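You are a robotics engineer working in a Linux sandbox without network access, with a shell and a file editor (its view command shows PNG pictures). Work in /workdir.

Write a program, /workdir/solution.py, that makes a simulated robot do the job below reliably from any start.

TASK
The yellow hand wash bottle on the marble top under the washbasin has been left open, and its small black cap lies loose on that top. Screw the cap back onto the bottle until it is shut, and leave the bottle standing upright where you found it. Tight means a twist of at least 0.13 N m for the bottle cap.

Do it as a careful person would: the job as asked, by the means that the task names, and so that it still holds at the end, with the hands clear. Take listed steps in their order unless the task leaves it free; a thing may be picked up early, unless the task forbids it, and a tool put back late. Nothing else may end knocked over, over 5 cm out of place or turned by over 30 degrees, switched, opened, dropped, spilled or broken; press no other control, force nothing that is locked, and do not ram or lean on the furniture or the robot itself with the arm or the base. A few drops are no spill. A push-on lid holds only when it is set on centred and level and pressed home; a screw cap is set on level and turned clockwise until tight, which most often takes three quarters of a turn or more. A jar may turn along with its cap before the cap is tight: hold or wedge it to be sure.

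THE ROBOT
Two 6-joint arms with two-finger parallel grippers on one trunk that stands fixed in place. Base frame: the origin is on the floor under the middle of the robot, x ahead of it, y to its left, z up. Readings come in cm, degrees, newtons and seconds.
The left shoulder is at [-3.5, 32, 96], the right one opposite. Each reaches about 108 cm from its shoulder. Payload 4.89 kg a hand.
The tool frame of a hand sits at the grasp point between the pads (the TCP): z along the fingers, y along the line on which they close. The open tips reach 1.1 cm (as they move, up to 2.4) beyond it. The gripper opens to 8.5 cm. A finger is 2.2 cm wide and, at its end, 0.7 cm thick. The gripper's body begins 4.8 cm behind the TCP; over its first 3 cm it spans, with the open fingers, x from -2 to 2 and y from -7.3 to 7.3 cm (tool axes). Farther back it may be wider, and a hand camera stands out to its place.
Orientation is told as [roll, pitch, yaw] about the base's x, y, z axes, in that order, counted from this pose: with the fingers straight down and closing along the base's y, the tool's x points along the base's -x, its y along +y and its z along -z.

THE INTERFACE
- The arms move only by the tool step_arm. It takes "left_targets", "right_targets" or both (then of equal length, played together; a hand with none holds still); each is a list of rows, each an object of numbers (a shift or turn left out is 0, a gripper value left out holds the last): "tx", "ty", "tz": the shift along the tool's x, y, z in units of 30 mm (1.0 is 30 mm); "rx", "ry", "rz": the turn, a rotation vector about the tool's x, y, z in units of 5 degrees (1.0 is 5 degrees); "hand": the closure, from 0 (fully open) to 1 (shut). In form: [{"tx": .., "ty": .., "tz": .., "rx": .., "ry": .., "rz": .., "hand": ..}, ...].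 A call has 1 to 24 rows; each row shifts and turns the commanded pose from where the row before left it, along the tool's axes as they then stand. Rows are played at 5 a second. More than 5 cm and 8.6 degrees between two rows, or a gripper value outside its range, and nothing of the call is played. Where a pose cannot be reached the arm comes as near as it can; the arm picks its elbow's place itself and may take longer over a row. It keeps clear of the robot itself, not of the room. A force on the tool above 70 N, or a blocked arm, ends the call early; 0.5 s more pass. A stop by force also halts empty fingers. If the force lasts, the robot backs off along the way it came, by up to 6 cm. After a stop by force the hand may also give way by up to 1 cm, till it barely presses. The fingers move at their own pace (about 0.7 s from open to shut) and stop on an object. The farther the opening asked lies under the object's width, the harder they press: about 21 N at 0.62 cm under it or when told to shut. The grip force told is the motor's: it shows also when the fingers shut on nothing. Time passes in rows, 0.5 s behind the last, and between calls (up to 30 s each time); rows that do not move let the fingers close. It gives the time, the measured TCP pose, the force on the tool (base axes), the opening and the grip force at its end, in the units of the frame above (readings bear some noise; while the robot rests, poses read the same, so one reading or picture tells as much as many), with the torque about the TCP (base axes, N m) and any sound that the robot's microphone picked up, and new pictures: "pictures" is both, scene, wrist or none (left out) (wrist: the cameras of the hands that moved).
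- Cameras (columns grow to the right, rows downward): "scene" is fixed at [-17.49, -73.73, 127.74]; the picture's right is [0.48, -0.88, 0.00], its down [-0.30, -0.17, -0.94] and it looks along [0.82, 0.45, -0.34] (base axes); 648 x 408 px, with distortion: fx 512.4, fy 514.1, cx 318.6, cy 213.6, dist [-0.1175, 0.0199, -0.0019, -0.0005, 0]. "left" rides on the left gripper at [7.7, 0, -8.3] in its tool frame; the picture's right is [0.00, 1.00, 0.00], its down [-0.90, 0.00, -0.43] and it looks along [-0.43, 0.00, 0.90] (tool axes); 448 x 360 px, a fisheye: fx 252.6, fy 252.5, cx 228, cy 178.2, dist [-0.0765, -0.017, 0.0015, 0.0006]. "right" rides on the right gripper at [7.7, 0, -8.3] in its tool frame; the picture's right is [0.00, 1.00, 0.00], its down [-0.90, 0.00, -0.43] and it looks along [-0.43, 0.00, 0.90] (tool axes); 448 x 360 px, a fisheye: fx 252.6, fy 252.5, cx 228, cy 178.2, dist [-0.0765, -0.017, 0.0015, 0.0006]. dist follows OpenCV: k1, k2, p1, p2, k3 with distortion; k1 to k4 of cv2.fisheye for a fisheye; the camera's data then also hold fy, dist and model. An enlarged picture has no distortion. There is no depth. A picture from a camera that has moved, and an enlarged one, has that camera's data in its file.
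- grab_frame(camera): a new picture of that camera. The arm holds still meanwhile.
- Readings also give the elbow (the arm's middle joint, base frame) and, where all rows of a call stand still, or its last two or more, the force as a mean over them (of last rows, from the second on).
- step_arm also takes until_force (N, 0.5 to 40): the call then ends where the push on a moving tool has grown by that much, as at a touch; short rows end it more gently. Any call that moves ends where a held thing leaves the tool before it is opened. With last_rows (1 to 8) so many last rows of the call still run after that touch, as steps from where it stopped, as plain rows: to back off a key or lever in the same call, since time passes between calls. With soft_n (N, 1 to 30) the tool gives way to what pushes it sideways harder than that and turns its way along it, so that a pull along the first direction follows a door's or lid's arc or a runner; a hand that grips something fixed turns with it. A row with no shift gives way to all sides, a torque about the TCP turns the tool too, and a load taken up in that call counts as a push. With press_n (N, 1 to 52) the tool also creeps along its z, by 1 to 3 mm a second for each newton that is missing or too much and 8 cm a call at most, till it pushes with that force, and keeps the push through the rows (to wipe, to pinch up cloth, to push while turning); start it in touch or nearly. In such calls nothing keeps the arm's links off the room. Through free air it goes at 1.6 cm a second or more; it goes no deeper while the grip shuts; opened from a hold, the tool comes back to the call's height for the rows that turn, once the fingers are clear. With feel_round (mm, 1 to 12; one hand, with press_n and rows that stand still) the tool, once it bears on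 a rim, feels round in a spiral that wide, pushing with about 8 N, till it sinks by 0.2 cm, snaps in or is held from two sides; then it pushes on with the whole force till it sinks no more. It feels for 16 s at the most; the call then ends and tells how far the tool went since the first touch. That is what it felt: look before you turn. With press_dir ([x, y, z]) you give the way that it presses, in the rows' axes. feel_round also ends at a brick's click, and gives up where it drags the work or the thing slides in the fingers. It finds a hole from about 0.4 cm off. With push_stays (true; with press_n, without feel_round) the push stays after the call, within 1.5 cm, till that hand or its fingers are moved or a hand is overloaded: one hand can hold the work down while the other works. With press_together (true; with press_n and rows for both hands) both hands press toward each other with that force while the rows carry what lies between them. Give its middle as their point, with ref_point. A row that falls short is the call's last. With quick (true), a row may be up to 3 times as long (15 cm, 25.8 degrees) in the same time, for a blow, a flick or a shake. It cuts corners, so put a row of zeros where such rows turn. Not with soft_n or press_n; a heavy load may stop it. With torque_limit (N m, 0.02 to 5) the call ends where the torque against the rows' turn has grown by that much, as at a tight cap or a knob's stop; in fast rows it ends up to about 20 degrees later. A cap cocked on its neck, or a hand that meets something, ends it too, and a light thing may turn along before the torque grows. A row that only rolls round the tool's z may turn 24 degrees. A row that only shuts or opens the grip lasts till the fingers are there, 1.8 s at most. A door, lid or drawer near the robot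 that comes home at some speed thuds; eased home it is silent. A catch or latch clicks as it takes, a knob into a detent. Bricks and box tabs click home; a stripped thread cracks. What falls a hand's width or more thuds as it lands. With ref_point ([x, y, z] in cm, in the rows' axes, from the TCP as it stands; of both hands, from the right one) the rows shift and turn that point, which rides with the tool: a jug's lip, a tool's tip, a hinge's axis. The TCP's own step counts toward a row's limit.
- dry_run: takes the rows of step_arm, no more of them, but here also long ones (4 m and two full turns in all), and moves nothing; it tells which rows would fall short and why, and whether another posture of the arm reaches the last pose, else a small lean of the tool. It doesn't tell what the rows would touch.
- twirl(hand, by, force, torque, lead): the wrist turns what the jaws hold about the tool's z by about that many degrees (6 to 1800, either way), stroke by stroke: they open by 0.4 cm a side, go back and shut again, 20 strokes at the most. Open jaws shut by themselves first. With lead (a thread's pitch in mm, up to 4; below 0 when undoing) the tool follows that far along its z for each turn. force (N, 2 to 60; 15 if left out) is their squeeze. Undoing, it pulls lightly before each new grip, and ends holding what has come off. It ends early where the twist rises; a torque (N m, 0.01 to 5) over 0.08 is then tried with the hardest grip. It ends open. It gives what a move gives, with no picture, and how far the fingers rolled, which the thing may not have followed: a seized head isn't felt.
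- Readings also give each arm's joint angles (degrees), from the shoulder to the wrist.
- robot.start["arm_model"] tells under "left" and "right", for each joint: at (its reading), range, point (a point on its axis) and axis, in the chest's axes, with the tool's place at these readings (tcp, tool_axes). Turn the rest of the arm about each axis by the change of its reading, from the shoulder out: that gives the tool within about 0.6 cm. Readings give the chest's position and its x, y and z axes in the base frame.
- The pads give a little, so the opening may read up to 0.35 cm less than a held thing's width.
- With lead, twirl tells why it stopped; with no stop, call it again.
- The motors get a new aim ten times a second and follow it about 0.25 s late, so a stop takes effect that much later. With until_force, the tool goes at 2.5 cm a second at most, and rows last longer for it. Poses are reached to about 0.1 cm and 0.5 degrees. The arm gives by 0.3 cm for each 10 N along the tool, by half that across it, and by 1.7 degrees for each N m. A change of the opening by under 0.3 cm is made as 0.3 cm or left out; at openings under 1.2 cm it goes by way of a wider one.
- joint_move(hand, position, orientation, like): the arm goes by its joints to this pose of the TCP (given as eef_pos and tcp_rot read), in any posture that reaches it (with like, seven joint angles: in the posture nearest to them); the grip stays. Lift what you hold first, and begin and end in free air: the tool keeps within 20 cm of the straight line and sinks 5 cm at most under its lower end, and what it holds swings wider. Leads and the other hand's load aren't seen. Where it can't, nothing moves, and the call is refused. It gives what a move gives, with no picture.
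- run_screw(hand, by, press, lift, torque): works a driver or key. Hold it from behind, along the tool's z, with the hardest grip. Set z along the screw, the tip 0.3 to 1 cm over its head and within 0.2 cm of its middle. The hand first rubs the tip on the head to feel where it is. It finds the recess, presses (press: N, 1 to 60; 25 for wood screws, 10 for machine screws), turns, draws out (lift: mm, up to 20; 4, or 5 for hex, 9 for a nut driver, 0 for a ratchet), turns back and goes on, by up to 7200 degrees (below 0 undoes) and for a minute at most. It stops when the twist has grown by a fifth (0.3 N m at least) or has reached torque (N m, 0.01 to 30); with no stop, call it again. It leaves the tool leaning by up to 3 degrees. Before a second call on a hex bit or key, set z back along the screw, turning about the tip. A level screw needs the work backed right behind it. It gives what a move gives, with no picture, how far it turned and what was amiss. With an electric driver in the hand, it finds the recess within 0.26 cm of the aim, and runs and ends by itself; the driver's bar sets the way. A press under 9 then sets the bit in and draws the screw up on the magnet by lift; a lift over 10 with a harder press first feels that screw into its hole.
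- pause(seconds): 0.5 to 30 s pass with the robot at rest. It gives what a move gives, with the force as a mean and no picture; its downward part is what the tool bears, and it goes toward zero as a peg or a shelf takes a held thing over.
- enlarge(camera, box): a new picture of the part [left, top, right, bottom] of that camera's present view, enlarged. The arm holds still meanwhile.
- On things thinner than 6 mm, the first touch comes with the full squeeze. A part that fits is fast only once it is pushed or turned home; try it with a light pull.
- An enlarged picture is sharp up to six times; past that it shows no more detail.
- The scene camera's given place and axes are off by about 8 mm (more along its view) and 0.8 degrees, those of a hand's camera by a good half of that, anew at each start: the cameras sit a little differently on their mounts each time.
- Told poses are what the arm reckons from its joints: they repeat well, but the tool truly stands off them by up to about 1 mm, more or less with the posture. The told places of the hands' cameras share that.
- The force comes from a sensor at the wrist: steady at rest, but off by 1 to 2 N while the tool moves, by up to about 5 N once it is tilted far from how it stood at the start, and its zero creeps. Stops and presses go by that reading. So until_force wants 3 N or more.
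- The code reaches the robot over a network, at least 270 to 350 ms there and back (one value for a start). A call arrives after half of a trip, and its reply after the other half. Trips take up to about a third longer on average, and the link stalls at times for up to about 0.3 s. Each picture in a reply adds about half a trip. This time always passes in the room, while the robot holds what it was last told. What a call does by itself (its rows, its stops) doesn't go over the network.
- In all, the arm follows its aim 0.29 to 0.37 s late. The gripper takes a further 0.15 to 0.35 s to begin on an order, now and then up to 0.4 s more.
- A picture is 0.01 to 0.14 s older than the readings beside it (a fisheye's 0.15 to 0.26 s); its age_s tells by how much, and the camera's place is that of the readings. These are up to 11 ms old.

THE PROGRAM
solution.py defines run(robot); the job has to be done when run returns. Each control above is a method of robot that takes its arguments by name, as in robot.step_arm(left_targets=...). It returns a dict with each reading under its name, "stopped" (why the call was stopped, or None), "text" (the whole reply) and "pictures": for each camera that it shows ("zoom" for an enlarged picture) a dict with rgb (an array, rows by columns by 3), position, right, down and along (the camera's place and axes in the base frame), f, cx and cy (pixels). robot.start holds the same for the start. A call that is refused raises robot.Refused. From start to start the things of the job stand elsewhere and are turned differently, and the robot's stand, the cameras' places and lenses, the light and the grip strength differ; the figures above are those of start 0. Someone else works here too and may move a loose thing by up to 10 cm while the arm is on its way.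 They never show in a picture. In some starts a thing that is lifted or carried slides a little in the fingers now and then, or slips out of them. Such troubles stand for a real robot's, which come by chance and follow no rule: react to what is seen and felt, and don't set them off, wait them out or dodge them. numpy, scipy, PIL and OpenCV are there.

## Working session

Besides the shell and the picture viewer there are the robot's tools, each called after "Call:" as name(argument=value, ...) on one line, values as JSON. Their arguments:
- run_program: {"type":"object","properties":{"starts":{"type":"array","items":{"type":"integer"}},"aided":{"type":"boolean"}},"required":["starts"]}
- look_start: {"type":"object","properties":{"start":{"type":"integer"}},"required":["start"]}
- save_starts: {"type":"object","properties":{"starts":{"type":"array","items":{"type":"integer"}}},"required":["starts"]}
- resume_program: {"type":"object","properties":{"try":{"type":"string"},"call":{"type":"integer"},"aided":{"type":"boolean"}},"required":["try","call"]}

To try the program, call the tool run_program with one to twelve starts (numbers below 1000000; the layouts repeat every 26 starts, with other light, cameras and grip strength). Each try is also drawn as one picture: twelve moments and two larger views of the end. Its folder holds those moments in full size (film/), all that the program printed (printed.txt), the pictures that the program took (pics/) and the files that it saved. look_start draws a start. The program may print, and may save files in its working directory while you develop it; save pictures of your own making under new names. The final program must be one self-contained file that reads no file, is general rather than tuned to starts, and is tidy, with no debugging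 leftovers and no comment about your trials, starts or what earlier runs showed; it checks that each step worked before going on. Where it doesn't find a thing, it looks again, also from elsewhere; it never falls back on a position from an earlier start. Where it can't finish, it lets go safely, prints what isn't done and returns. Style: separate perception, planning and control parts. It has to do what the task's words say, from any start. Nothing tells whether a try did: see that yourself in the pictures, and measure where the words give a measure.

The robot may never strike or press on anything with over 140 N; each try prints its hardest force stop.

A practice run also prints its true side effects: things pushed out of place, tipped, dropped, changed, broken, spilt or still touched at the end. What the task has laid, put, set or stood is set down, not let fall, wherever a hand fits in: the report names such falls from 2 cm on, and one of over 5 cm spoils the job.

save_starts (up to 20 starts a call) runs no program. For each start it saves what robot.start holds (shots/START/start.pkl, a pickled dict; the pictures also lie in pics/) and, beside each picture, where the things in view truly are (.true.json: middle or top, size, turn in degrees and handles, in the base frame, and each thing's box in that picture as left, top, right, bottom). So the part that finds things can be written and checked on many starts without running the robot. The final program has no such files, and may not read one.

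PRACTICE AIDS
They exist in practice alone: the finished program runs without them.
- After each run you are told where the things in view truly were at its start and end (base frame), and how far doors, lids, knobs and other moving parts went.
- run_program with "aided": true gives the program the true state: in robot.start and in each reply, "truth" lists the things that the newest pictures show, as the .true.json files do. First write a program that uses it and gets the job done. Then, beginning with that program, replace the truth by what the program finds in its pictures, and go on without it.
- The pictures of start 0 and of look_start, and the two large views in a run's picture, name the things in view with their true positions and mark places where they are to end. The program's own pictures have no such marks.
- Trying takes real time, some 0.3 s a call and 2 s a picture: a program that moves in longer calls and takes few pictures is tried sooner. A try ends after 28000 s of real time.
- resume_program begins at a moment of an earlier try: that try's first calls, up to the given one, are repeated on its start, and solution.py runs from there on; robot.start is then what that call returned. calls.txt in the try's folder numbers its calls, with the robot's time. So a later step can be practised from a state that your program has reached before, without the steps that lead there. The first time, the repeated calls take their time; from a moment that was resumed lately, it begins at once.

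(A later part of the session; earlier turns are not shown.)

View /workdir/dev/a.png

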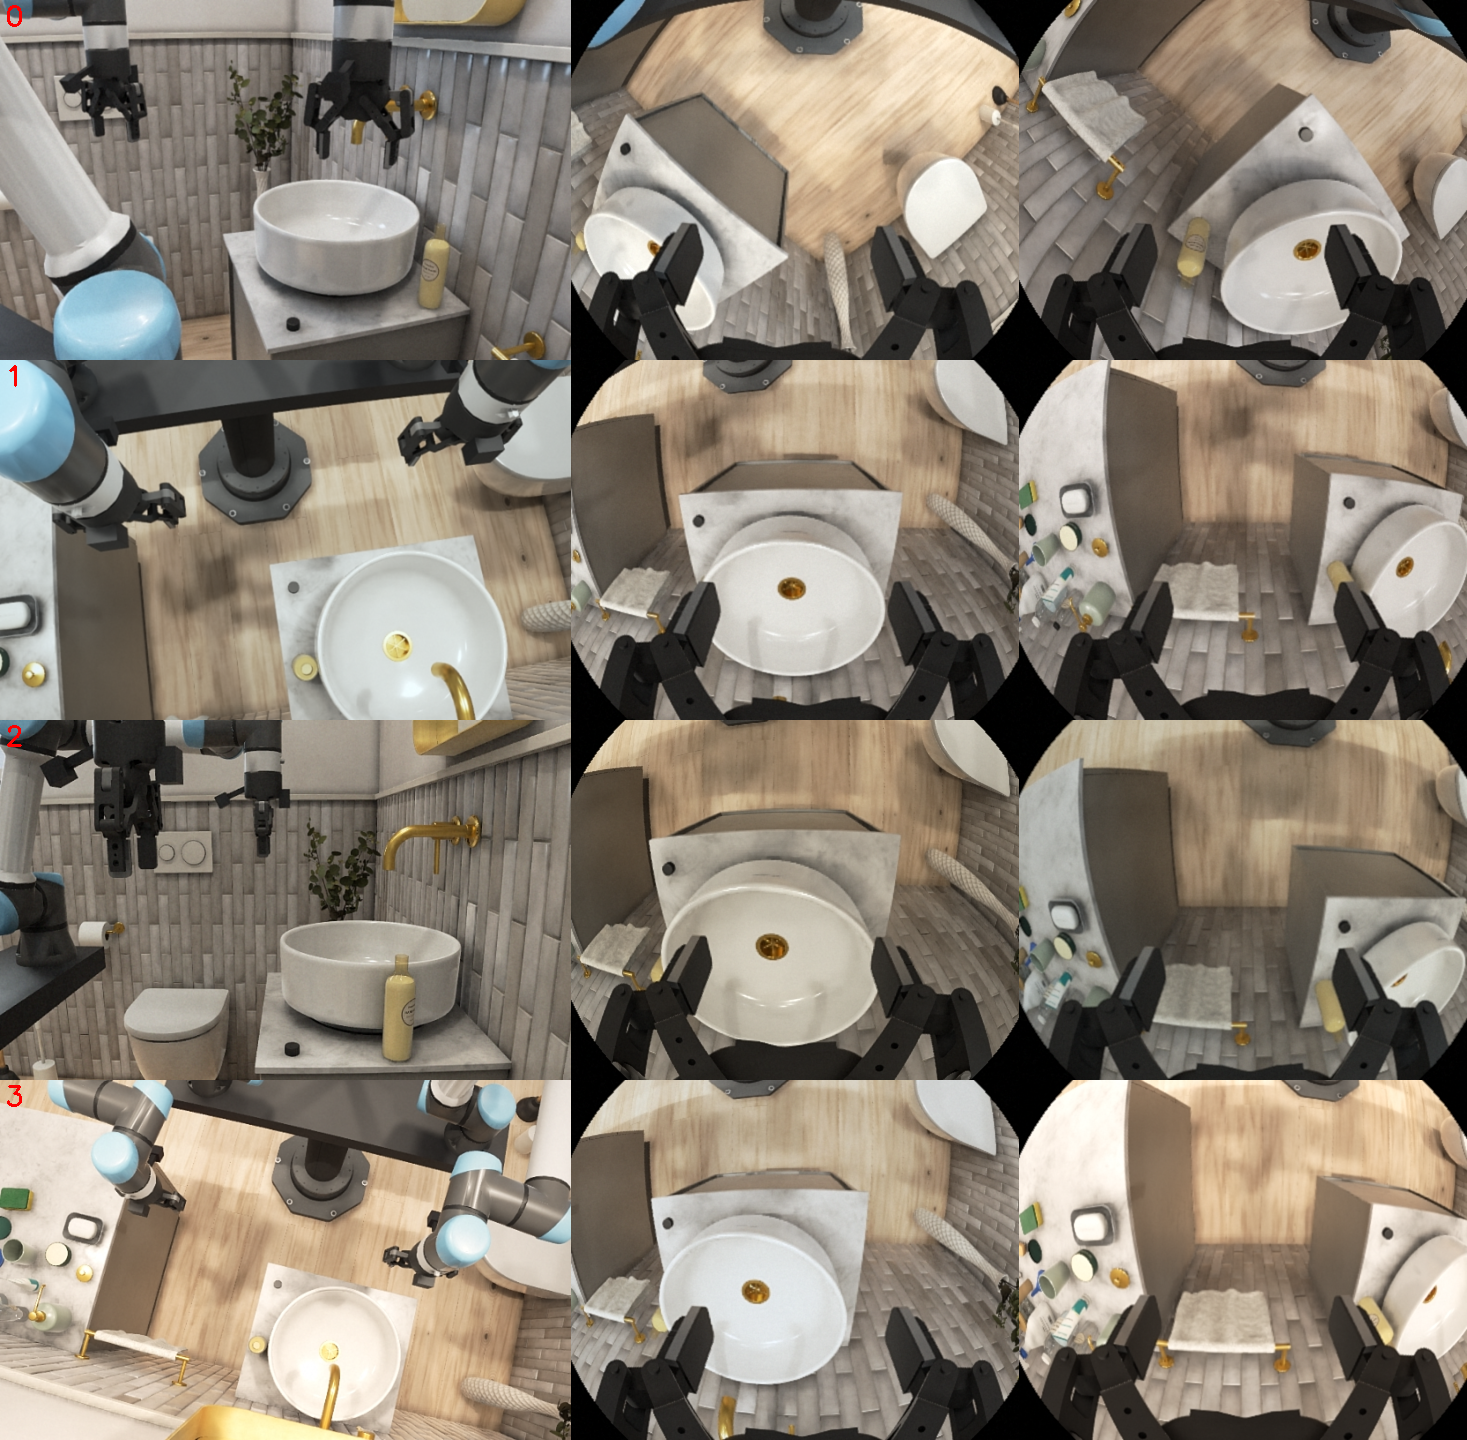

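View /workdir/dev/b.png

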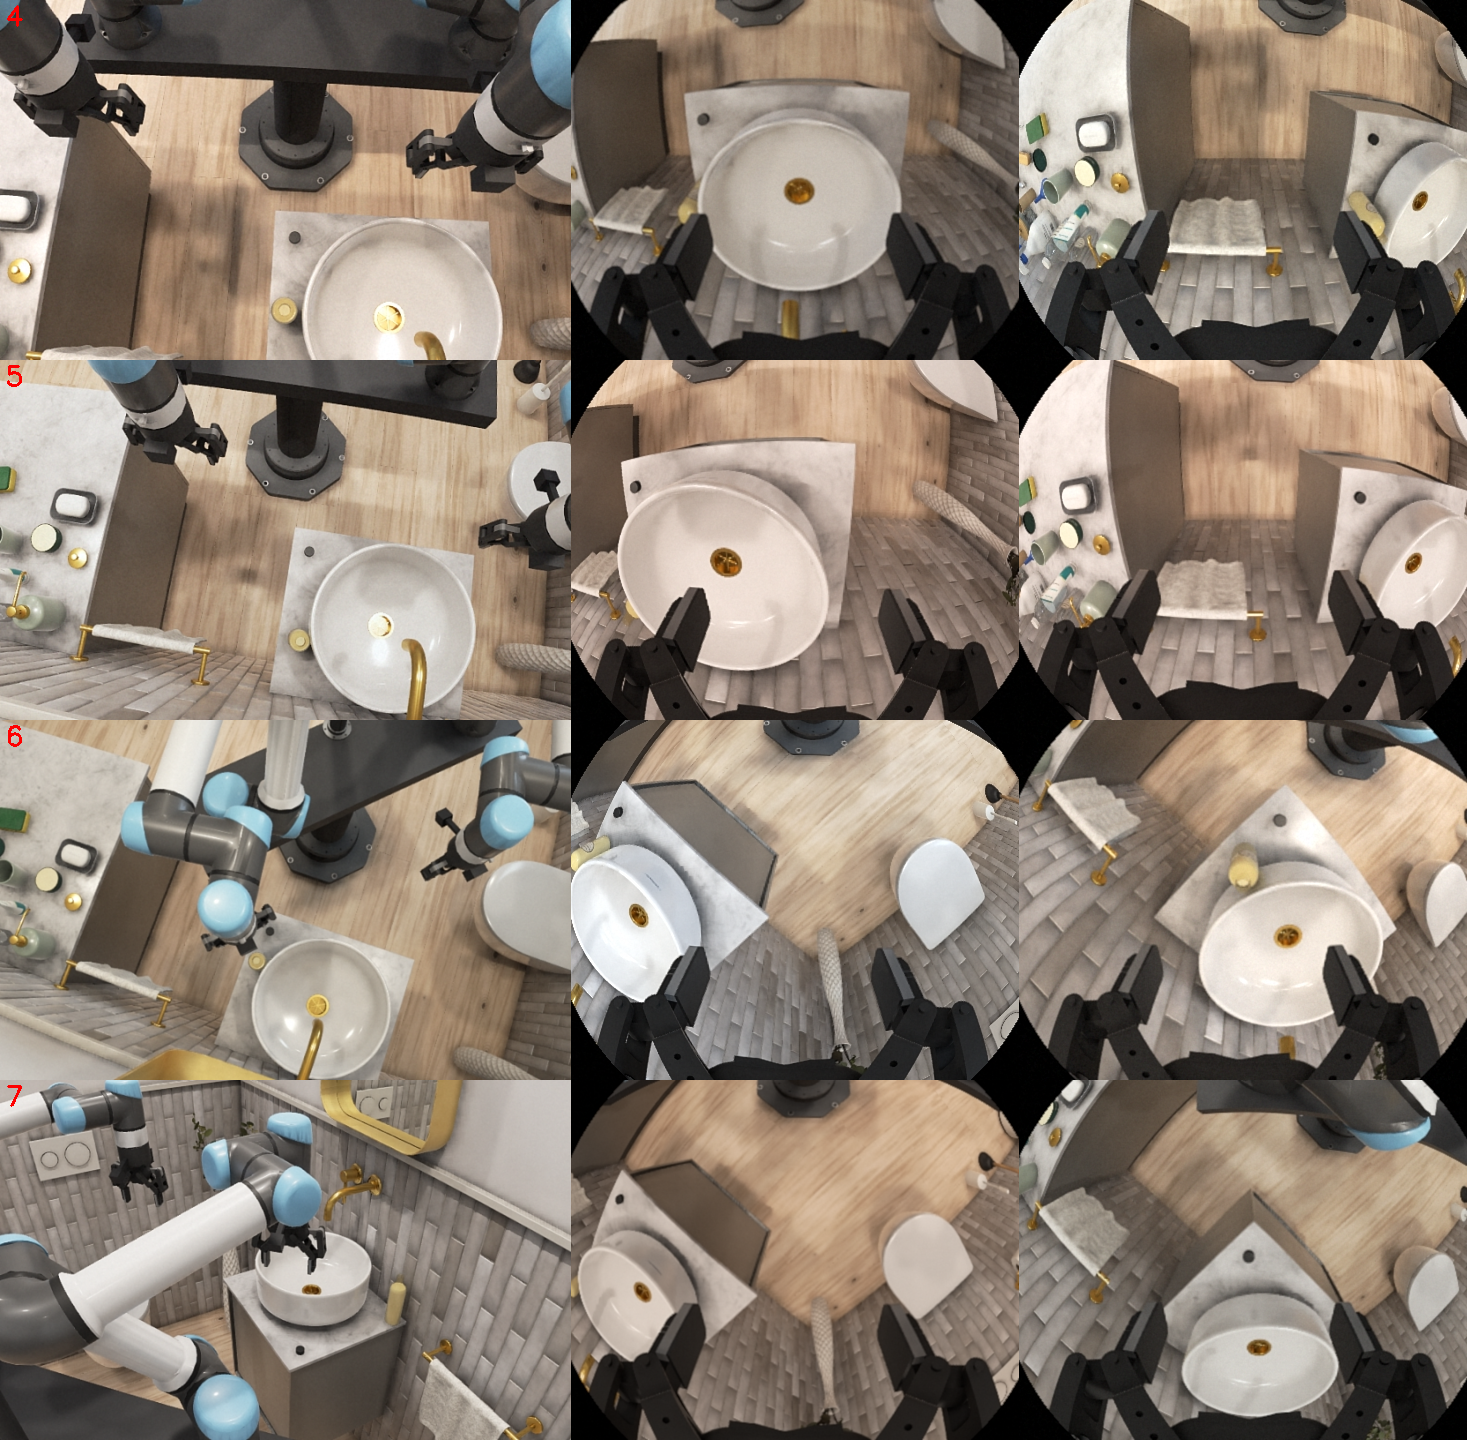

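View /workdir/dev/c.png

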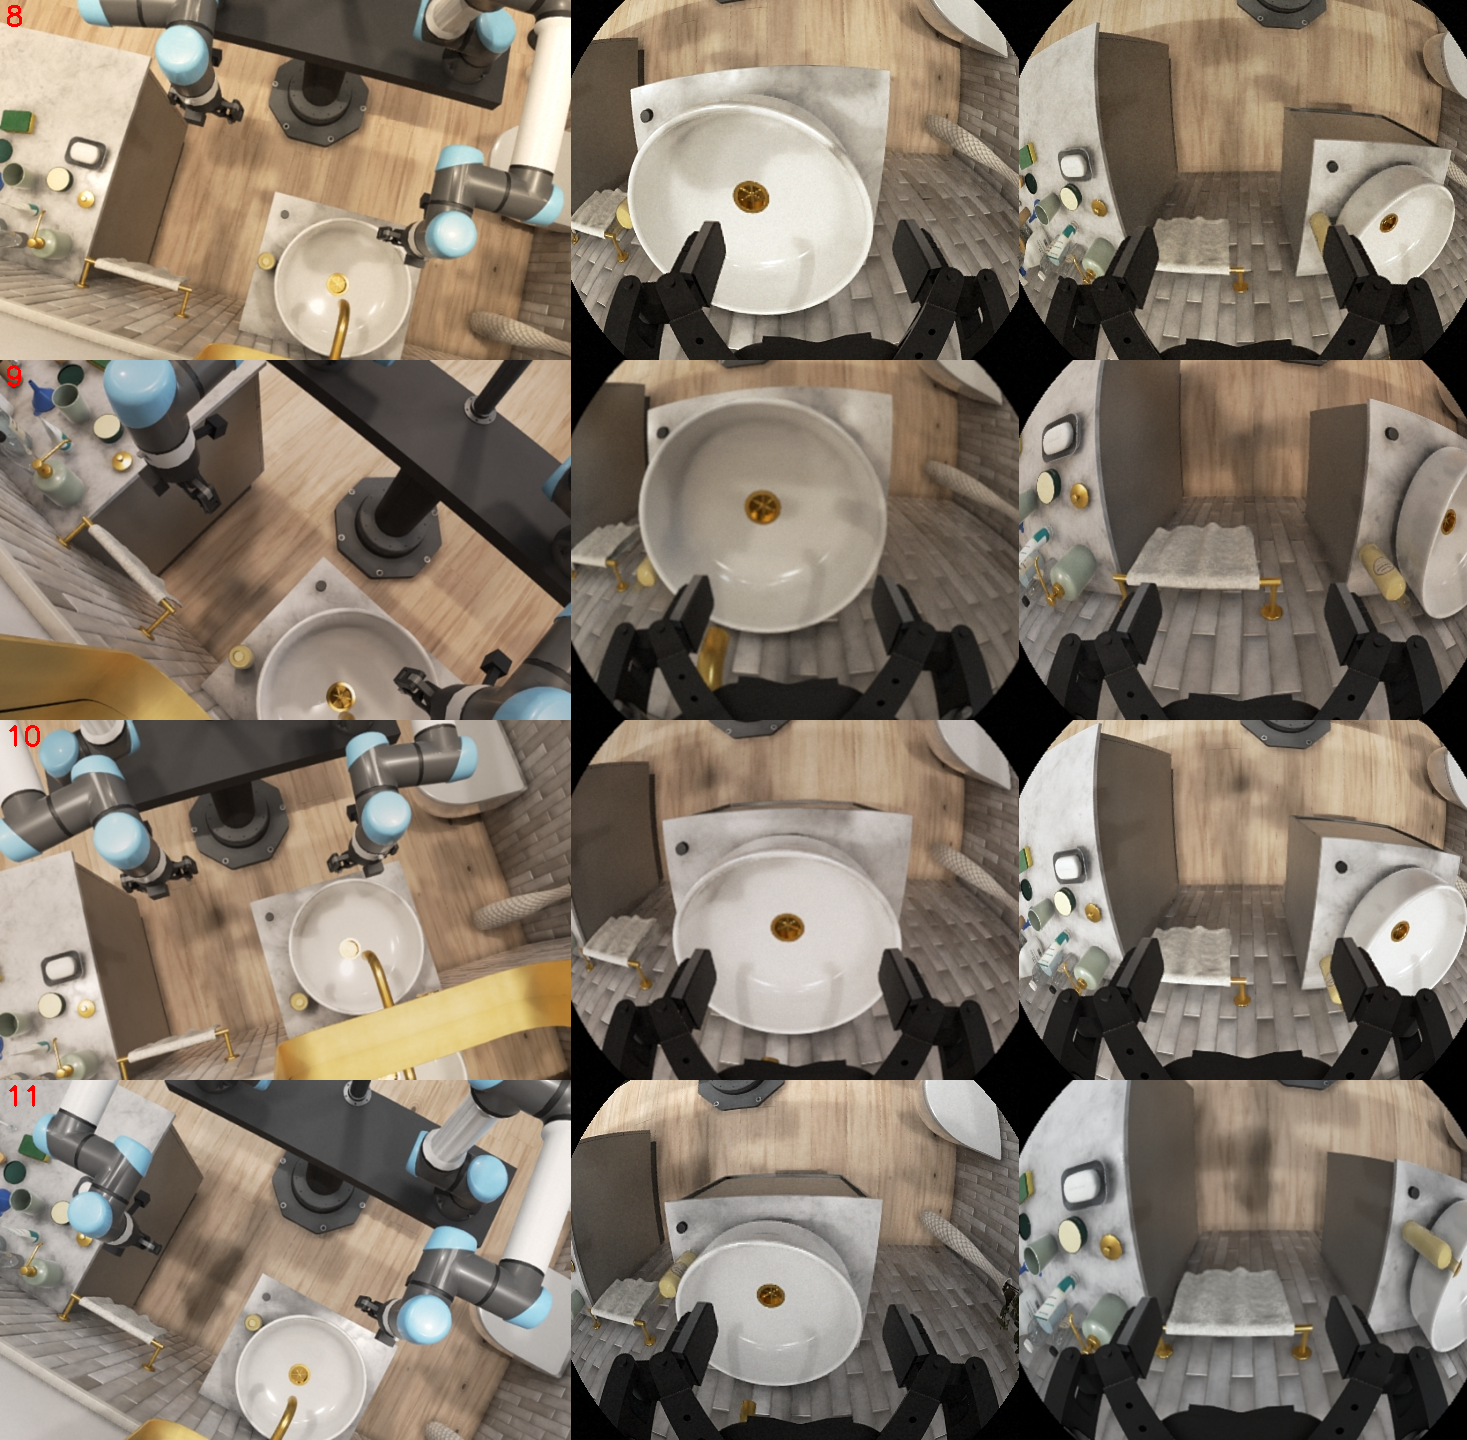

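```bash
cd /workdir; cat > dev/cam.py <<'E'
import pickle, json, numpy as np, cv2
def load(s):
    return pickle.load(open(f'/workdir/shots/{s}/start.pkl','rb'))
def truth(s):
    out={}
    for c in ['scene','left','right']:
        for x in json.load(open(f'/workdir/shots/{s}/pics/000_{c}.true.json'))['things']:
            out[x['name']]=x
    return out
def room(s):
    t=truth(s)
    if 'bottle cap' in t:
        c=np.array(t['bottle cap']['centre']); a=np.radians(t['bottle cap']['yaw'])
    else:
        c=np.array(t['tap lever']['centre'])-[31,27.3,0]; a=0
    R=np.array([[np.cos(a),-np.sin(a),0],[np.sin(a),np.cos(a),0],[0,0,1]])
    return R,np.array([c[0],c[1],0])
def project(p,P):
    P=np.atleast_2d(P)-p['position']
    x,y,z=P@p['right'],P@p['down'],P@p['along']
    f=p['f'];fy=p.get('fy',f);m=p.get('model')
    if m=='fisheye':
        r=np.hypot(x,y);th=np.arctan2(r,z);k=p['dist']
        d=th*(1+k[0]*th**2+k[1]*th**4+k[2]*th**6+k[3]*th**8)/np.maximum(r,1e-9)
        u,v=x*d,y*d
    else:
        u,v=x/z,y/z
        if m=='radial':
            k1,k2,p1,p2,k3=p['dist'];r2=u*u+v*v;s=1+k1*r2+k2*r2**2+k3*r2**3
            u,v=u*s+2*p1*u*v+p2*(r2+2*u*u),v*s+p1*(r2+2*v*v)+2*p2*u*v
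    return np.stack([p['cx']+f*u,p['cy']+fy*v],-1)
def ray(p,uv):
    uv=np.atleast_2d(np.array(uv,float));f=p['f'];fy=p.get('fy',f);m=p.get('model')
    K=np.array([[f,0,p['cx']],[0,fy,p['cy']],[0,0,1]])
    if m=='fisheye': n=cv2.fisheye.undistortPoints(uv[:,None],K,np.array(p['dist']))[:,0]
    elif m=='radial': n=cv2.undistortPoints(uv[:,None],K,np.array(p['dist']))[:,0]
    else: n=(uv-[p['cx'],p['cy']])/[f,fy]
    d=n[:,:1]*p['right']+n[:,1:]*p['down']+p['along']
    return d/np.linalg.norm(d,axis=1,keepdims=True)
E
cat > dev/wire.py <<'E'
import sys; sys.path.insert(0,'dev')
from cam import *
def circ(c,r,z): a=np.linspace(0,2*np.pi,60); return np.c_[c[0]+r*np.cos(a),c[1]+r*np.sin(a),0*a+z]
def seg(*P):
    P=np.array(P,float); return np.vstack([np.linspace(P[i],P[i+1],20) for i in range(len(P)-1)])
W=37.5
L=[seg([-6,-6,76.6],[W,-6,76.6],[W,43,76.6],[-6,43,76.6],[-6,-6,76.6]),circ([15,21],18,91),
   seg([W,-60,122],[W,60,122]), seg([W,2,130],[W,40,130]),seg([W-8,2,130],[W-8,40,130]),seg([W,2,130],[W,2,150]),seg([W-8,2,130],[W-8,2,150])]
ims=[]
for s in map(int,sys.argv[1:]):
    d=load(s);R,o=room(s);p=d['pictures']['scene'];im=cv2.resize(p['rgb'],None,fx=1.25,fy=1.25,interpolation=cv2.INTER_CUBIC)
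    for l in L:
        cv2.polylines(im,[((project(p,l@R.T+o)+.5)*1.25).astype(np.int32)],False,(255,0,0),1)
    ims.append(im)
cv2.imwrite('dev/a.png',np.vstack([np.hstack(ims[:2]),np.hstack(ims[2:])])[...,::-1])
for s in range(14):
    R,o=room(s);print(s,np.round((np.array(truth(s)['hand wash bottle']['centre'])-o)@R,1),'robot',np.round(-o@R,1))
E
python3 dev/wire.py 2 7 13 10
```

```text
0 [28.1 -0.1 85. ] robot [-60.   0.   0.]
1 [16.3 -0.5 85. ] robot [-60.  -5.   0.]
2 [16.9 -1.2 85. ] robot [-70.   0.   0.]
3 [18.3 -1.1 85. ] robot [-65.   5.   0.]
4 [15.2 -1.4 85. ] robot [-55.   0.   0.]
5 [21.3  0.3 85. ] robot [-60. -10.   0.]
6 [ 9.7  0.1 85. ] robot [-60.    4.9   0. ]
7 [31.2 -2.1 85. ] robot [-65.   -0.1   0. ]
8 [14.1 -1.3 85. ] robot [-65.   0.   0.]
9 [23.7 -1.5 85. ] robot [-55.   0.   0.]
10 [25.   1.1 85. ] robot [-60.   0.   0.]
11 [ 8.   0.6 85. ] robot [-60.  -5.   0.]
12 [15.8 -0.6 85. ] robot [-55. -25.   0.]
13 [31.9 -1.7 85. ] robot [-35.   5.   0.]
```

View /workdir/dev/a.png

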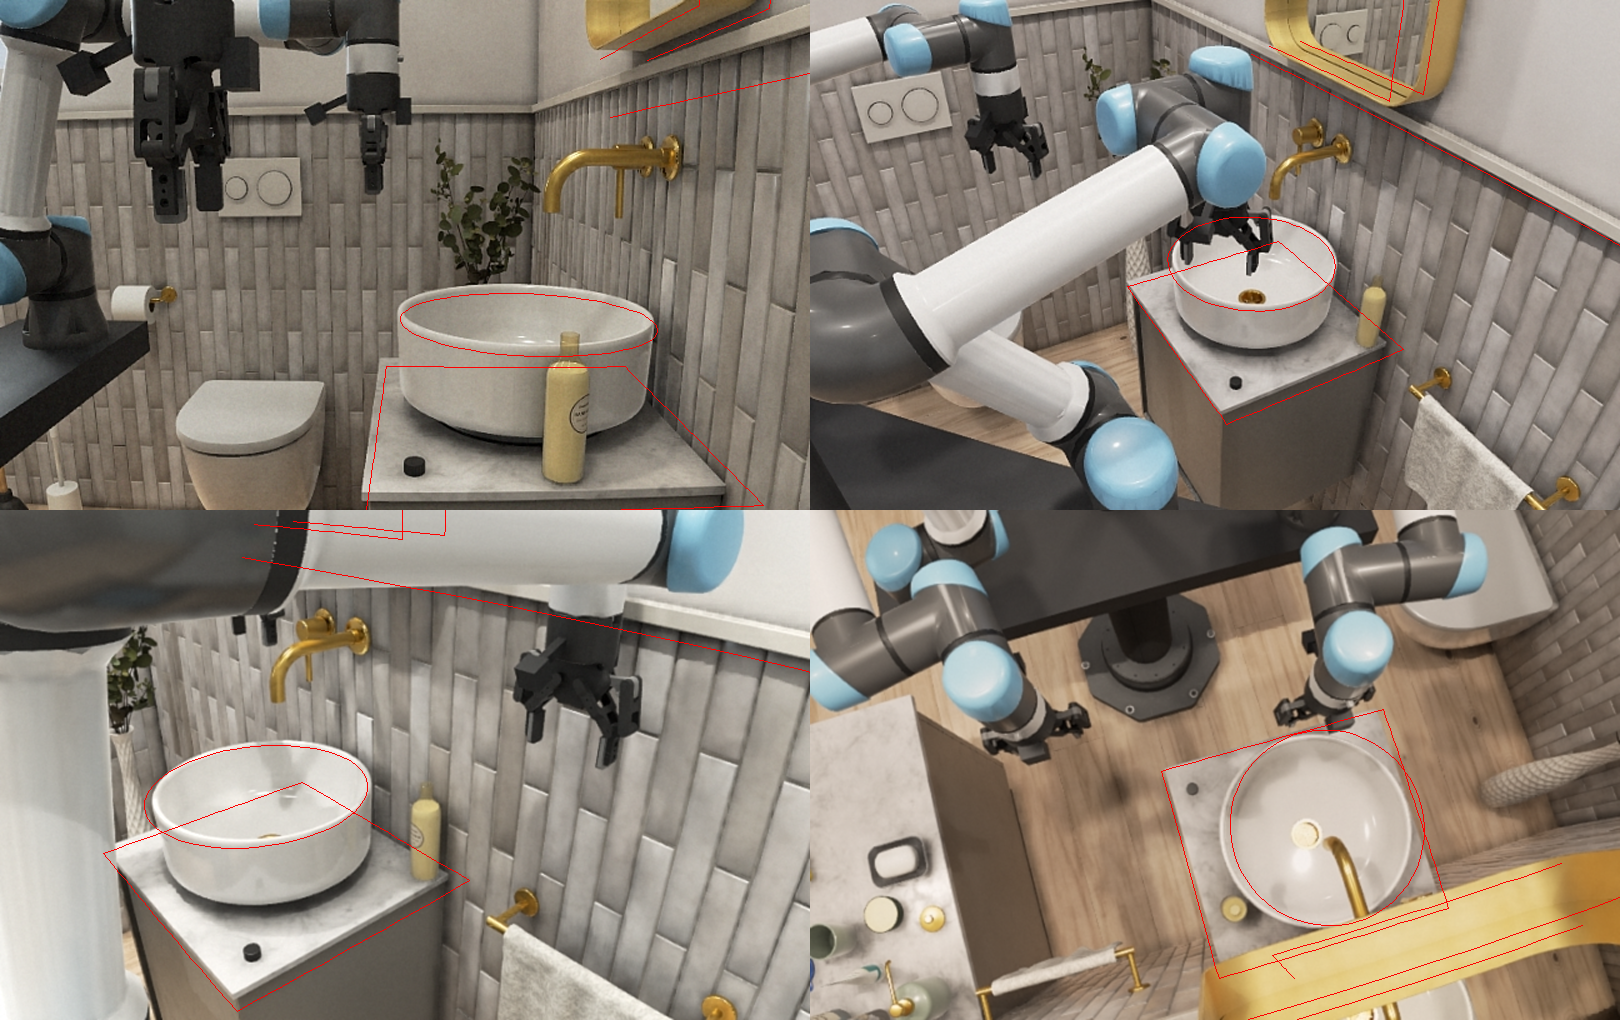

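```bash
cd /workdir; cat > dev/lib0.py <<'E'
import numpy as np, cv2, pickle
from scipy.spatial.transform import Rotation as Rot
R0=np.diag([-1.,1,-1])
def rot_of(rpy): return Rot.from_euler('xyz',rpy,degrees=True).as_matrix()@R0
def down(yaw): return rot_of([0,0,yaw])
class Arm:
    def __init__(s,robot,side):
        s.robot=robot;s.side=side;s.take(robot.start)
    def take(s,r):
        s.r=r;s.p=np.array(r[s.side+'_eef_pos'],float);s.R=rot_of(r[s.side+'_tcp_rot']);return r
    def show(s,tag=''):
        r=s.r;h=s.side
        print(tag,'t',r['time_s'],r[h+'_eef_pos'],r[h+'_tcp_rot'],'F',r[h+'_wrist_force'],'T',r[h+'_torque'],'w',r[h+'_gripper_width'],r[h+'_finger_force'],'stop',r['stopped'])
    def step(s,rows,**k):
        return s.take(s.robot.step_arm(**{s.side+'_targets':rows},**k))
    def move(s,p=None,R=None,hand=None,v=3.0,w=7.0,**k):
        p=s.p if p is None else np.array(p,float);R=s.R if R is None else R
        rv=Rot.from_matrix(s.R.T@R).as_rotvec(degrees=True);d=p-s.p
        n=int(max(1,np.ceil(np.linalg.norm(d)/v),np.ceil(np.linalg.norm(rv)/w)))
        rows=[];Rc=s.R
        for i in range(n):
            t=Rc.T@d/n/3;q=rv/n/5
            row=dict(tx=t[0],ty=t[1],tz=t[2],rx=q[0],ry=q[1],rz=q[2]);row={a:float(b) for a,b in row.items()}
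            if hand is not None: row['hand']=hand
            rows.append(row);Rc=Rc@Rot.from_rotvec(rv/n,degrees=True).as_matrix()
        for i in range(0,n,24): r=s.step(rows[i:i+24],**k)
        return r
    def grip(s,w): return s.step([{'hand':float(1-w/8.5)}])
def thing(r,name):
    for t in r['truth']['things'] if isinstance(r['truth'],dict) else r['truth']:
        if t['name']==name: return t
def save(name,obj): pickle.dump(obj,open(name+'.pkl','wb'))
E
cat > dev/e1.py <<'E'
def run(robot):
    print(robot.start['truth'])
    a=Arm(robot,'right');a.show()
    out={}
    a.move([66,-18,95],down(0));a.show('a')
    def shot(tag):
        r=robot.enlarge(camera='scene',box=[190,0,430,340]);out[tag]=(r['pictures']['zoom'],a.r['right_eef_pos'],a.r['right_tcp_rot'],a.r['right_gripper_width'],a.r['right_joint angles'])
    shot('y0')
    print(a.r['text'])
    a.move(R=down(90));a.show();shot('y90')
    a.grip(4.5);a.show();shot('y90w45')
    a.grip(2.4);a.show();shot('y90w24')
    a.grip(8.5)
    a.move([70,-12,99],down(0))
    a.move([70,0,99],down(0));a.show()
    r=robot.grab_frame(camera='right');print(r['text'])
    a.move([86.9,-1.2,98],down(0));a.show()
    r=robot.grab_frame(camera='right');out['neck']=r['pictures']['right']
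    r=robot.enlarge(camera='right',box=[168,130,288,260]);out['neckz']=r['pictures']['zoom'];print(r['text'])
    r=robot.enlarge(camera='scene',box=[420,230,500,320]);out['necks']=r['pictures']['zoom']
    r=robot.enlarge(camera='scene',box=[305,350,355,395]);out['caps']=r['pictures']['zoom']
    r=robot.grab_frame(camera='scene')
    save('out',out)
E
cat dev/lib0.py dev/e1.py > solution.py
```

```text
(no output)
```

Call:
run_program(starts=[2], aided=true)

```text
start 2: the program ran to its end; ended at 24 s after 18 calls; force stops 0; side effects: none; picture: runs/002_start2/film.png
truly, at the start (base frame, cm): hand wash bottle middle [86.9, -1.2, 85.0], turned 45.0 degrees; tap lever middle [101.0, 27.3, 107.1], turned to 0.0 degrees (shut 0.0, open 48.0); temperature knob middle [102.0, 27.3, 112.2], turned to 0.0 degrees (shut -45.0, open 45.0); bottle cap middle [70.0, 0.0, 77.3], turned 0.0 degrees
truly, at the end (base frame, cm): hand wash bottle middle [86.9, -1.2, 85.0], turned 45.0 degrees; bottle cap middle [70.0, 0.0, 77.3], turned 0.0 degrees; tap lever middle [101.0, 27.3, 107.1], turned to 0.0 degrees (shut 0.0, open 48.0); temperature knob middle [102.0, 27.3, 112.2], turned to 0.0 degrees (shut -45.0, open 45.0)
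truly, parts that move: tap lever turns from 0 (shut) to 48 (open) degrees: 0 at the start, 0 to 0 on the way, 0 at the end; temperature knob turns from -45 (shut) to 45 (open) degrees: 0 at the start, 0 to 0 on the way, 0 at the end
[{'name': 'hand wash bottle', 'centre': [86.9, -1.2, 85.0], 'size': [4.8, 4.8, 16.8], 'yaw': 45.0, 'tilt': 0, 'foot_top_z': [76.6, 93.4]}, {'name': 'tap lever', 'centre': [101.0, 27.3, 107.1], 'handles': [[101.0, 27.3, 105.0]], 'moves': 'turns', 'axis': [0.0, 1.0, 0.0], 'pivot': [101.0, 27.3, 111.4], 'now': 0.0, 'shut_open': [0.0, 48.0]}, {'name': 'temperature knob', 'centre': [102.0, 27.3, 112.2], 'handles': [[101.4, 27.3, 112.2]], 'moves': 'turns', 'axis': [1.0, 0.0, 0.0], 'pivot': [102.0, 27.3, 112.2], 'now': 0.0, 'shut_open': [-45.0, 45.0]}, {'name': 'bottle cap', 'centre': [70.0, 0.0, 77.3], 'size': [2.5, 2.4, 1.4], 'yaw': 0.0, 'tilt': 0, 'foot_top_z': [76.6, 78.0]}]
 t 0.0 [52.66, -19.18, 109.25] [0.0, 0.0, 0.0] F [0.0, 0.0, 0.0] T [0.0, 0.0, 0.0] w 8.52 0.0 stop None
a t 2.2 [66.05, -17.97, 95.0] [0.0, 0.1, 0.0] F [0.0, 0.1, -0.5] T [-0.01, 0.01, 0.0] w 8.52 0.1 stop None
time_s: 2.2
left_eef_pos: [64.53, 23.83, 108.35]
left_tcp_rot: [0.0, 0.0, 0.0]
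left_wrist_force: [-0.2, 0.0, 0.0]
left_torque: [-0.01, -0.03, 0.02]
left_gripper_width: 8.52
left_finger_force: 0.1
left_joint angles: [4.6, 14.8, 0.0, 81.9, 96.7, 90.0, 4.6]
left_elbow: [16.8, 40.4, 137.11]
right_eef_pos: [66.05, -17.97, 95.0]
right_tcp_rot: [0.0, 0.1, 0.0]
right_wrist_force: [0.0, 0.1, -0.5]
right_torque: [-0.01, 0.01, 0.0]
right_gripper_width: 8.52
right_finger_force: 0.1
right_joint angles: [9.8, 24.1, 0.0, 89.3, 113.3, 90.0, 9.8]
right_elbow: [23.0, -38.29, 134.82]
right joints allow a turn about the tool's z of: [160.0, -180.0]
chest position: [-0.02, -0.0, 96.0]
chest axes: [[1.0, 0.0001, 0.0002], [-0.0001, 1.0, 0.0], [-0.0002, 0.0, 1.0]]
 t 6.2 [66.07, -17.99, 94.92] [-0.2, -0.1, 90.0] F [-0.2, 0.0, -0.3] T [0.0, -0.03, 0.01] w 8.52 0.0 stop None
 t 8.5 [66.08, -17.99, 94.93] [-0.2, -0.1, 89.9] F [-0.1, 0.1, -0.3] T [-0.01, -0.01, 0.0] w 4.52 0.0 stop None
 t 10.7 [66.07, -17.99, 94.93] [-0.2, -0.1, 89.9] F [-0.4, -0.2, -0.2] T [0.03, -0.06, 0.01] w 2.4 0.1 stop None
 t 18.7 [69.95, -0.02, 99.12] [0.1, -0.1, 0.1] F [-0.2, -0.3, -0.1] T [0.05, -0.01, 0.0] w 8.52 0.0 stop None
taken
 t 21.4 [84.33, -1.06, 98.0] [0.2, -0.1, 0.1] F [-0.1, 0.3, -0.2] T [-0.04, 0.0, 0.01] w 8.52 0.1 stop None
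3.25 times; it has an f, cx and cy of its own
```

```bash
cd /workdir; ls runs/002_start2 runs/002_start2/pics; cat runs/002_start2/calls.txt | head -30; cat > dev/v1.py <<'E'
import sys; sys.path.insert(0,'dev')
from cam import *
from lib0 import *
o=pickle.load(open('runs/002_start2/out.pkl','rb'))
ims=[]
for k in ['y0','y90','y90w45','y90w24']:
    p,pos,rot,w,j=o[k];im=p['rgb'].copy();R=rot_of(rot)
    im=(255*(im/255.)**0.6).astype(np.uint8)
    print(k,im.shape,{a:b for a,b in p.items() if a!='rgb'})
    ax=0 if k=='y0' else 1
    for a in range(-10,11,2):
        for z in range(-30,5,2):
            q=np.zeros(3);q[ax]=a;q[2]=z
            u=project(p,pos+R@q)[0]
            cv2.circle(im,tuple(np.round(u).astype(int)),2 if (a==0 or z%10==0) else 1,(255,0,0) if (a==0 or z%10==0) else (0,255,0),-1)
    ims.append(im)
cv2.imwrite('dev/a.png',np.hstack(ims)[...,::-1])
ims=[o[k]['rgb'] for k in ['neck','neckz','necks','caps']]
print([i.shape for i in ims])
ims=[cv2.resize(i,(int(i.shape[1]*400/i.shape[0]),400)) for i in ims]
cv2.imwrite('dev/b.png',np.hstack(ims)[...,::-1])
E
python3 dev/v1.py
```

```text
runs/002_start2:
calls.txt
film
film.png
out.pkl
pics
printed.txt
solution.py

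runs/002_start2/pics:
000_left.json
000_left.png
000_right.json
000_right.png
000_scene.json
000_scene.png
002_zoom.json
002_zoom.png
005_zoom.json
005_zoom.png
007_zoom.json
007_zoom.png
009_zoom.json
009_zoom.png
015_right.json
015_right.png
017_right.json
017_right.png
018_zoom.json
018_zoom.png
019_zoom.json
019_zoom.png
020_zoom.json
020_zoom.png
021_scene.json
021_scene.png
1 2.2 s step_arm
2 2.5 s enlarge
3 6.2 s step_arm
4 6.6 s enlarge
5 8.5 s step_arm
6 8.9 s enlarge
7 10.7 s step_arm
8 11.1 s enlarge
9 13.2 s step_arm
10 16.8 s step_arm
11 18.7 s step_arm
12 19.0 s grab_frame
13 21.4 s step_arm
14 21.8 s grab_frame
15 22.3 s enlarge
16 22.8 s enlarge
17 23.4 s enlarge
18 23.9 s grab_frame
y0 (411, 648, 3) {'position': array([ 69.05, -68.05, 113.11]), 'right': array([0.9997, 0.0255, 0.    ]), 'down': array([ 0.0042, -0.1632, -0.9866]), 'along': array([-0.0252,  0.9863, -0.1633]), 'f': 607.5, 'cx': 334.4, 'cy': 258.7, 'age_s': 0.032}
y90 (411, 648, 3) {'position': array([ 69.05, -68.05, 113.11]), 'right': array([0.9997, 0.0255, 0.    ]), 'down': array([ 0.0042, -0.1632, -0.9866]), 'along': array([-0.0252,  0.9863, -0.1633]), 'f': 607.5, 'cx': 334.4, 'cy': 258.7, 'age_s': 0.043}
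y90w45 (411, 648, 3) {'position': array([ 69.05, -68.05, 113.11]), 'right': array([0.9997, 0.0255, 0.    ]), 'down': array([ 0.0042, -0.1632, -0.9866]), 'along': array([-0.0252,  0.9863, -0.1633]), 'f': 607.5, 'cx': 334.4, 'cy': 258.7, 'age_s': 0.022}
y90w24 (411, 648, 3) {'position': array([ 69.05, -68.05, 113.11]), 'right': array([0.9997, 0.0255, 0.    ]), 'down': array([ 0.0042, -0.1632, -0.9866]), 'along': array([-0.0252,  0.9863, -0.1633]), 'f': 607.5, 'cx': 334.4, 'cy': 258.7, 'age_s': 0.015}
[(360, 448, 3), (448, 448, 3), (411, 648, 3), (411, 648, 3)]
```

View /workdir/dev/a.png

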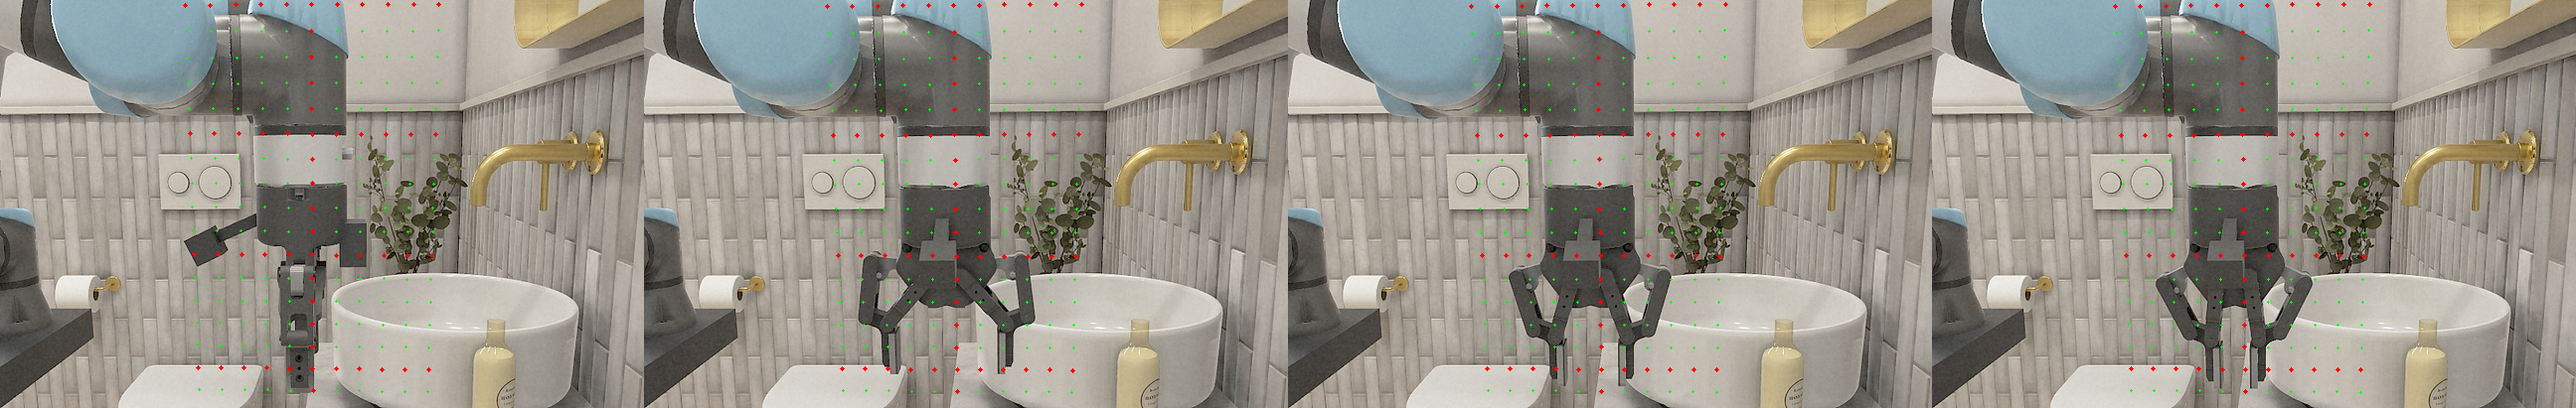

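View /workdir/dev/b.png

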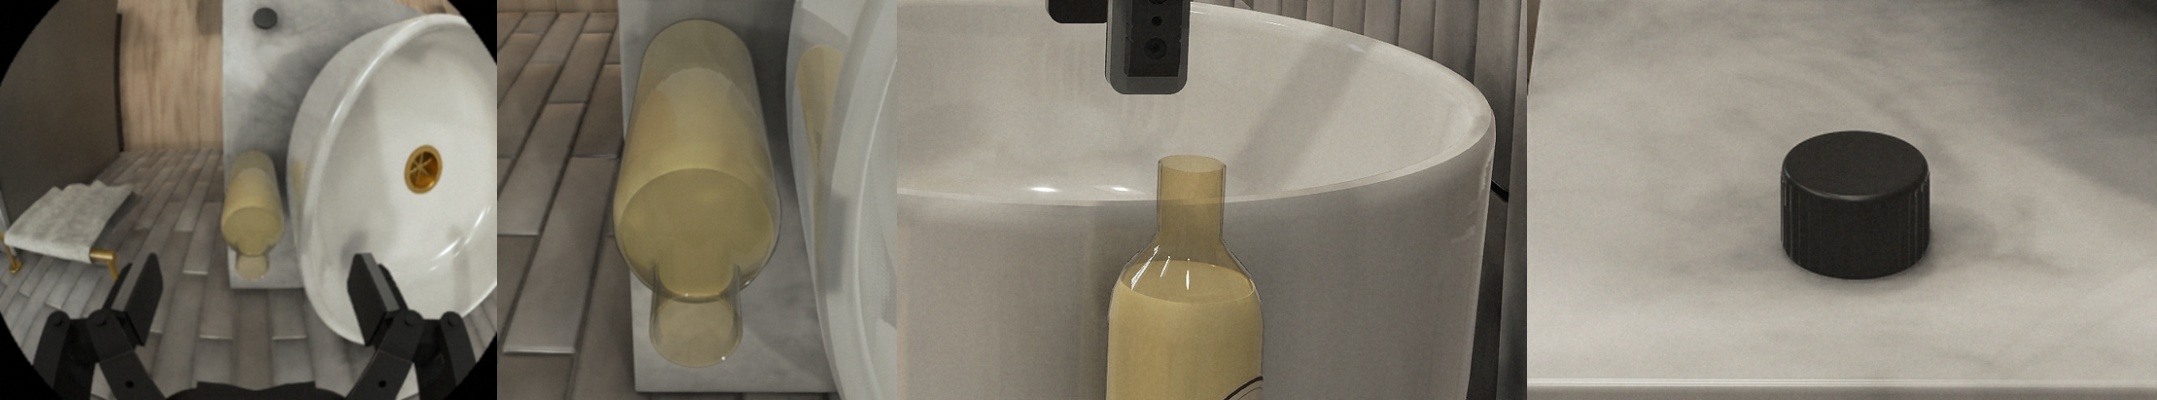

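```bash
cd /workdir; cat > dev/e2.py <<'E'
def run(robot):
    a=Arm(robot,'right');out={}
    cap=np.array(thing(robot.start,'bottle cap')['centre']);b=np.array(thing(robot.start,'hand wash bottle')['centre'])
    a.move([cap[0]-3,cap[1]-3,105],down(15),hand=1-3.8/8.5);a.show()
    a.move([cap[0],cap[1],84],down(15));a.show()
    a.move([cap[0],cap[1],81],down(15));a.show()
    r=robot.grab_frame(camera='right');out['c0']=r['pictures']['right']
    a.move([cap[0],cap[1],77.5],down(15),v=0.25,until_force=4);a.show('touch');print(a.r['text'])
    a.take(robot.pause(seconds=1));a.show()
    a.move(a.p+[0,0,0.4]);a.show()
    a.step([{'hand':1.0}]);a.show('grip')
    r=robot.enlarge(camera='right',box=[178,180,278,280]);out['c1']=r['pictures']['zoom'];print(r['truth'])
    a.move([cap[0],cap[1],98],down(15));a.show()
    a.move([b[0],b[1],97.5],down(15));a.show()
    a.move([b[0],b[1],96.3],down(15));a.show()
    r=robot.grab_frame(camera='right');out['n0']=r['pictures']['right'];print(r['truth'])
    r=robot.enlarge(camera='right',box=[178,160,278,260]);out['n1']=r['pictures']['zoom']
    a.move([b[0],b[1],93.5],down(15),v=0.15,until_force=4);a.show('touch')
    a.take(robot.pause(seconds=1));a.show()
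    r=robot.enlarge(camera='right',box=[178,160,278,260]);out['n2']=r['pictures']['zoom'];print(r['truth'])
    for i in range(10):
        a.step([{'rz':3.0}]*2+[{}]*2,press_n=6,torque_limit=0.12);a.show('turn%d'%i)
        if a.r['stopped']: print(a.r['text']);break
        if i==4: break
    r=robot.enlarge(camera='right',box=[178,160,278,260]);out['n3']=r['pictures']['zoom'];print(r['truth']);print(a.r['text'])
    save('out',out)
E
cat dev/lib0.py dev/e2.py > solution.py
cat > dev/mont.py <<'E'
import sys,pickle,cv2,numpy as np,glob
d=sorted(glob.glob('/workdir/runs/*'))[-1] if sys.argv[1]=='last' else sys.argv[1]
o=pickle.load(open(d+'/out.pkl','rb'))
keys=sys.argv[2:] or list(o)
ims=[]
for k in keys:
    i=o[k]['rgb'];i=cv2.resize(i,(int(i.shape[1]*320/i.shape[0]),320),interpolation=cv2.INTER_AREA).copy();cv2.putText(i,k,(3,15),0,.5,(255,0,0),1);ims.append(i)
rows=[np.hstack(ims[i:i+4]) for i in range(0,len(ims),4)]
w=max(r.shape[1] for r in rows)
cv2.imwrite('/workdir/dev/a.png',np.vstack([np.pad(r,((0,0),(0,w-r.shape[1]),(0,0))) for r in rows])[...,::-1])
E
```

```text
(no output)
```

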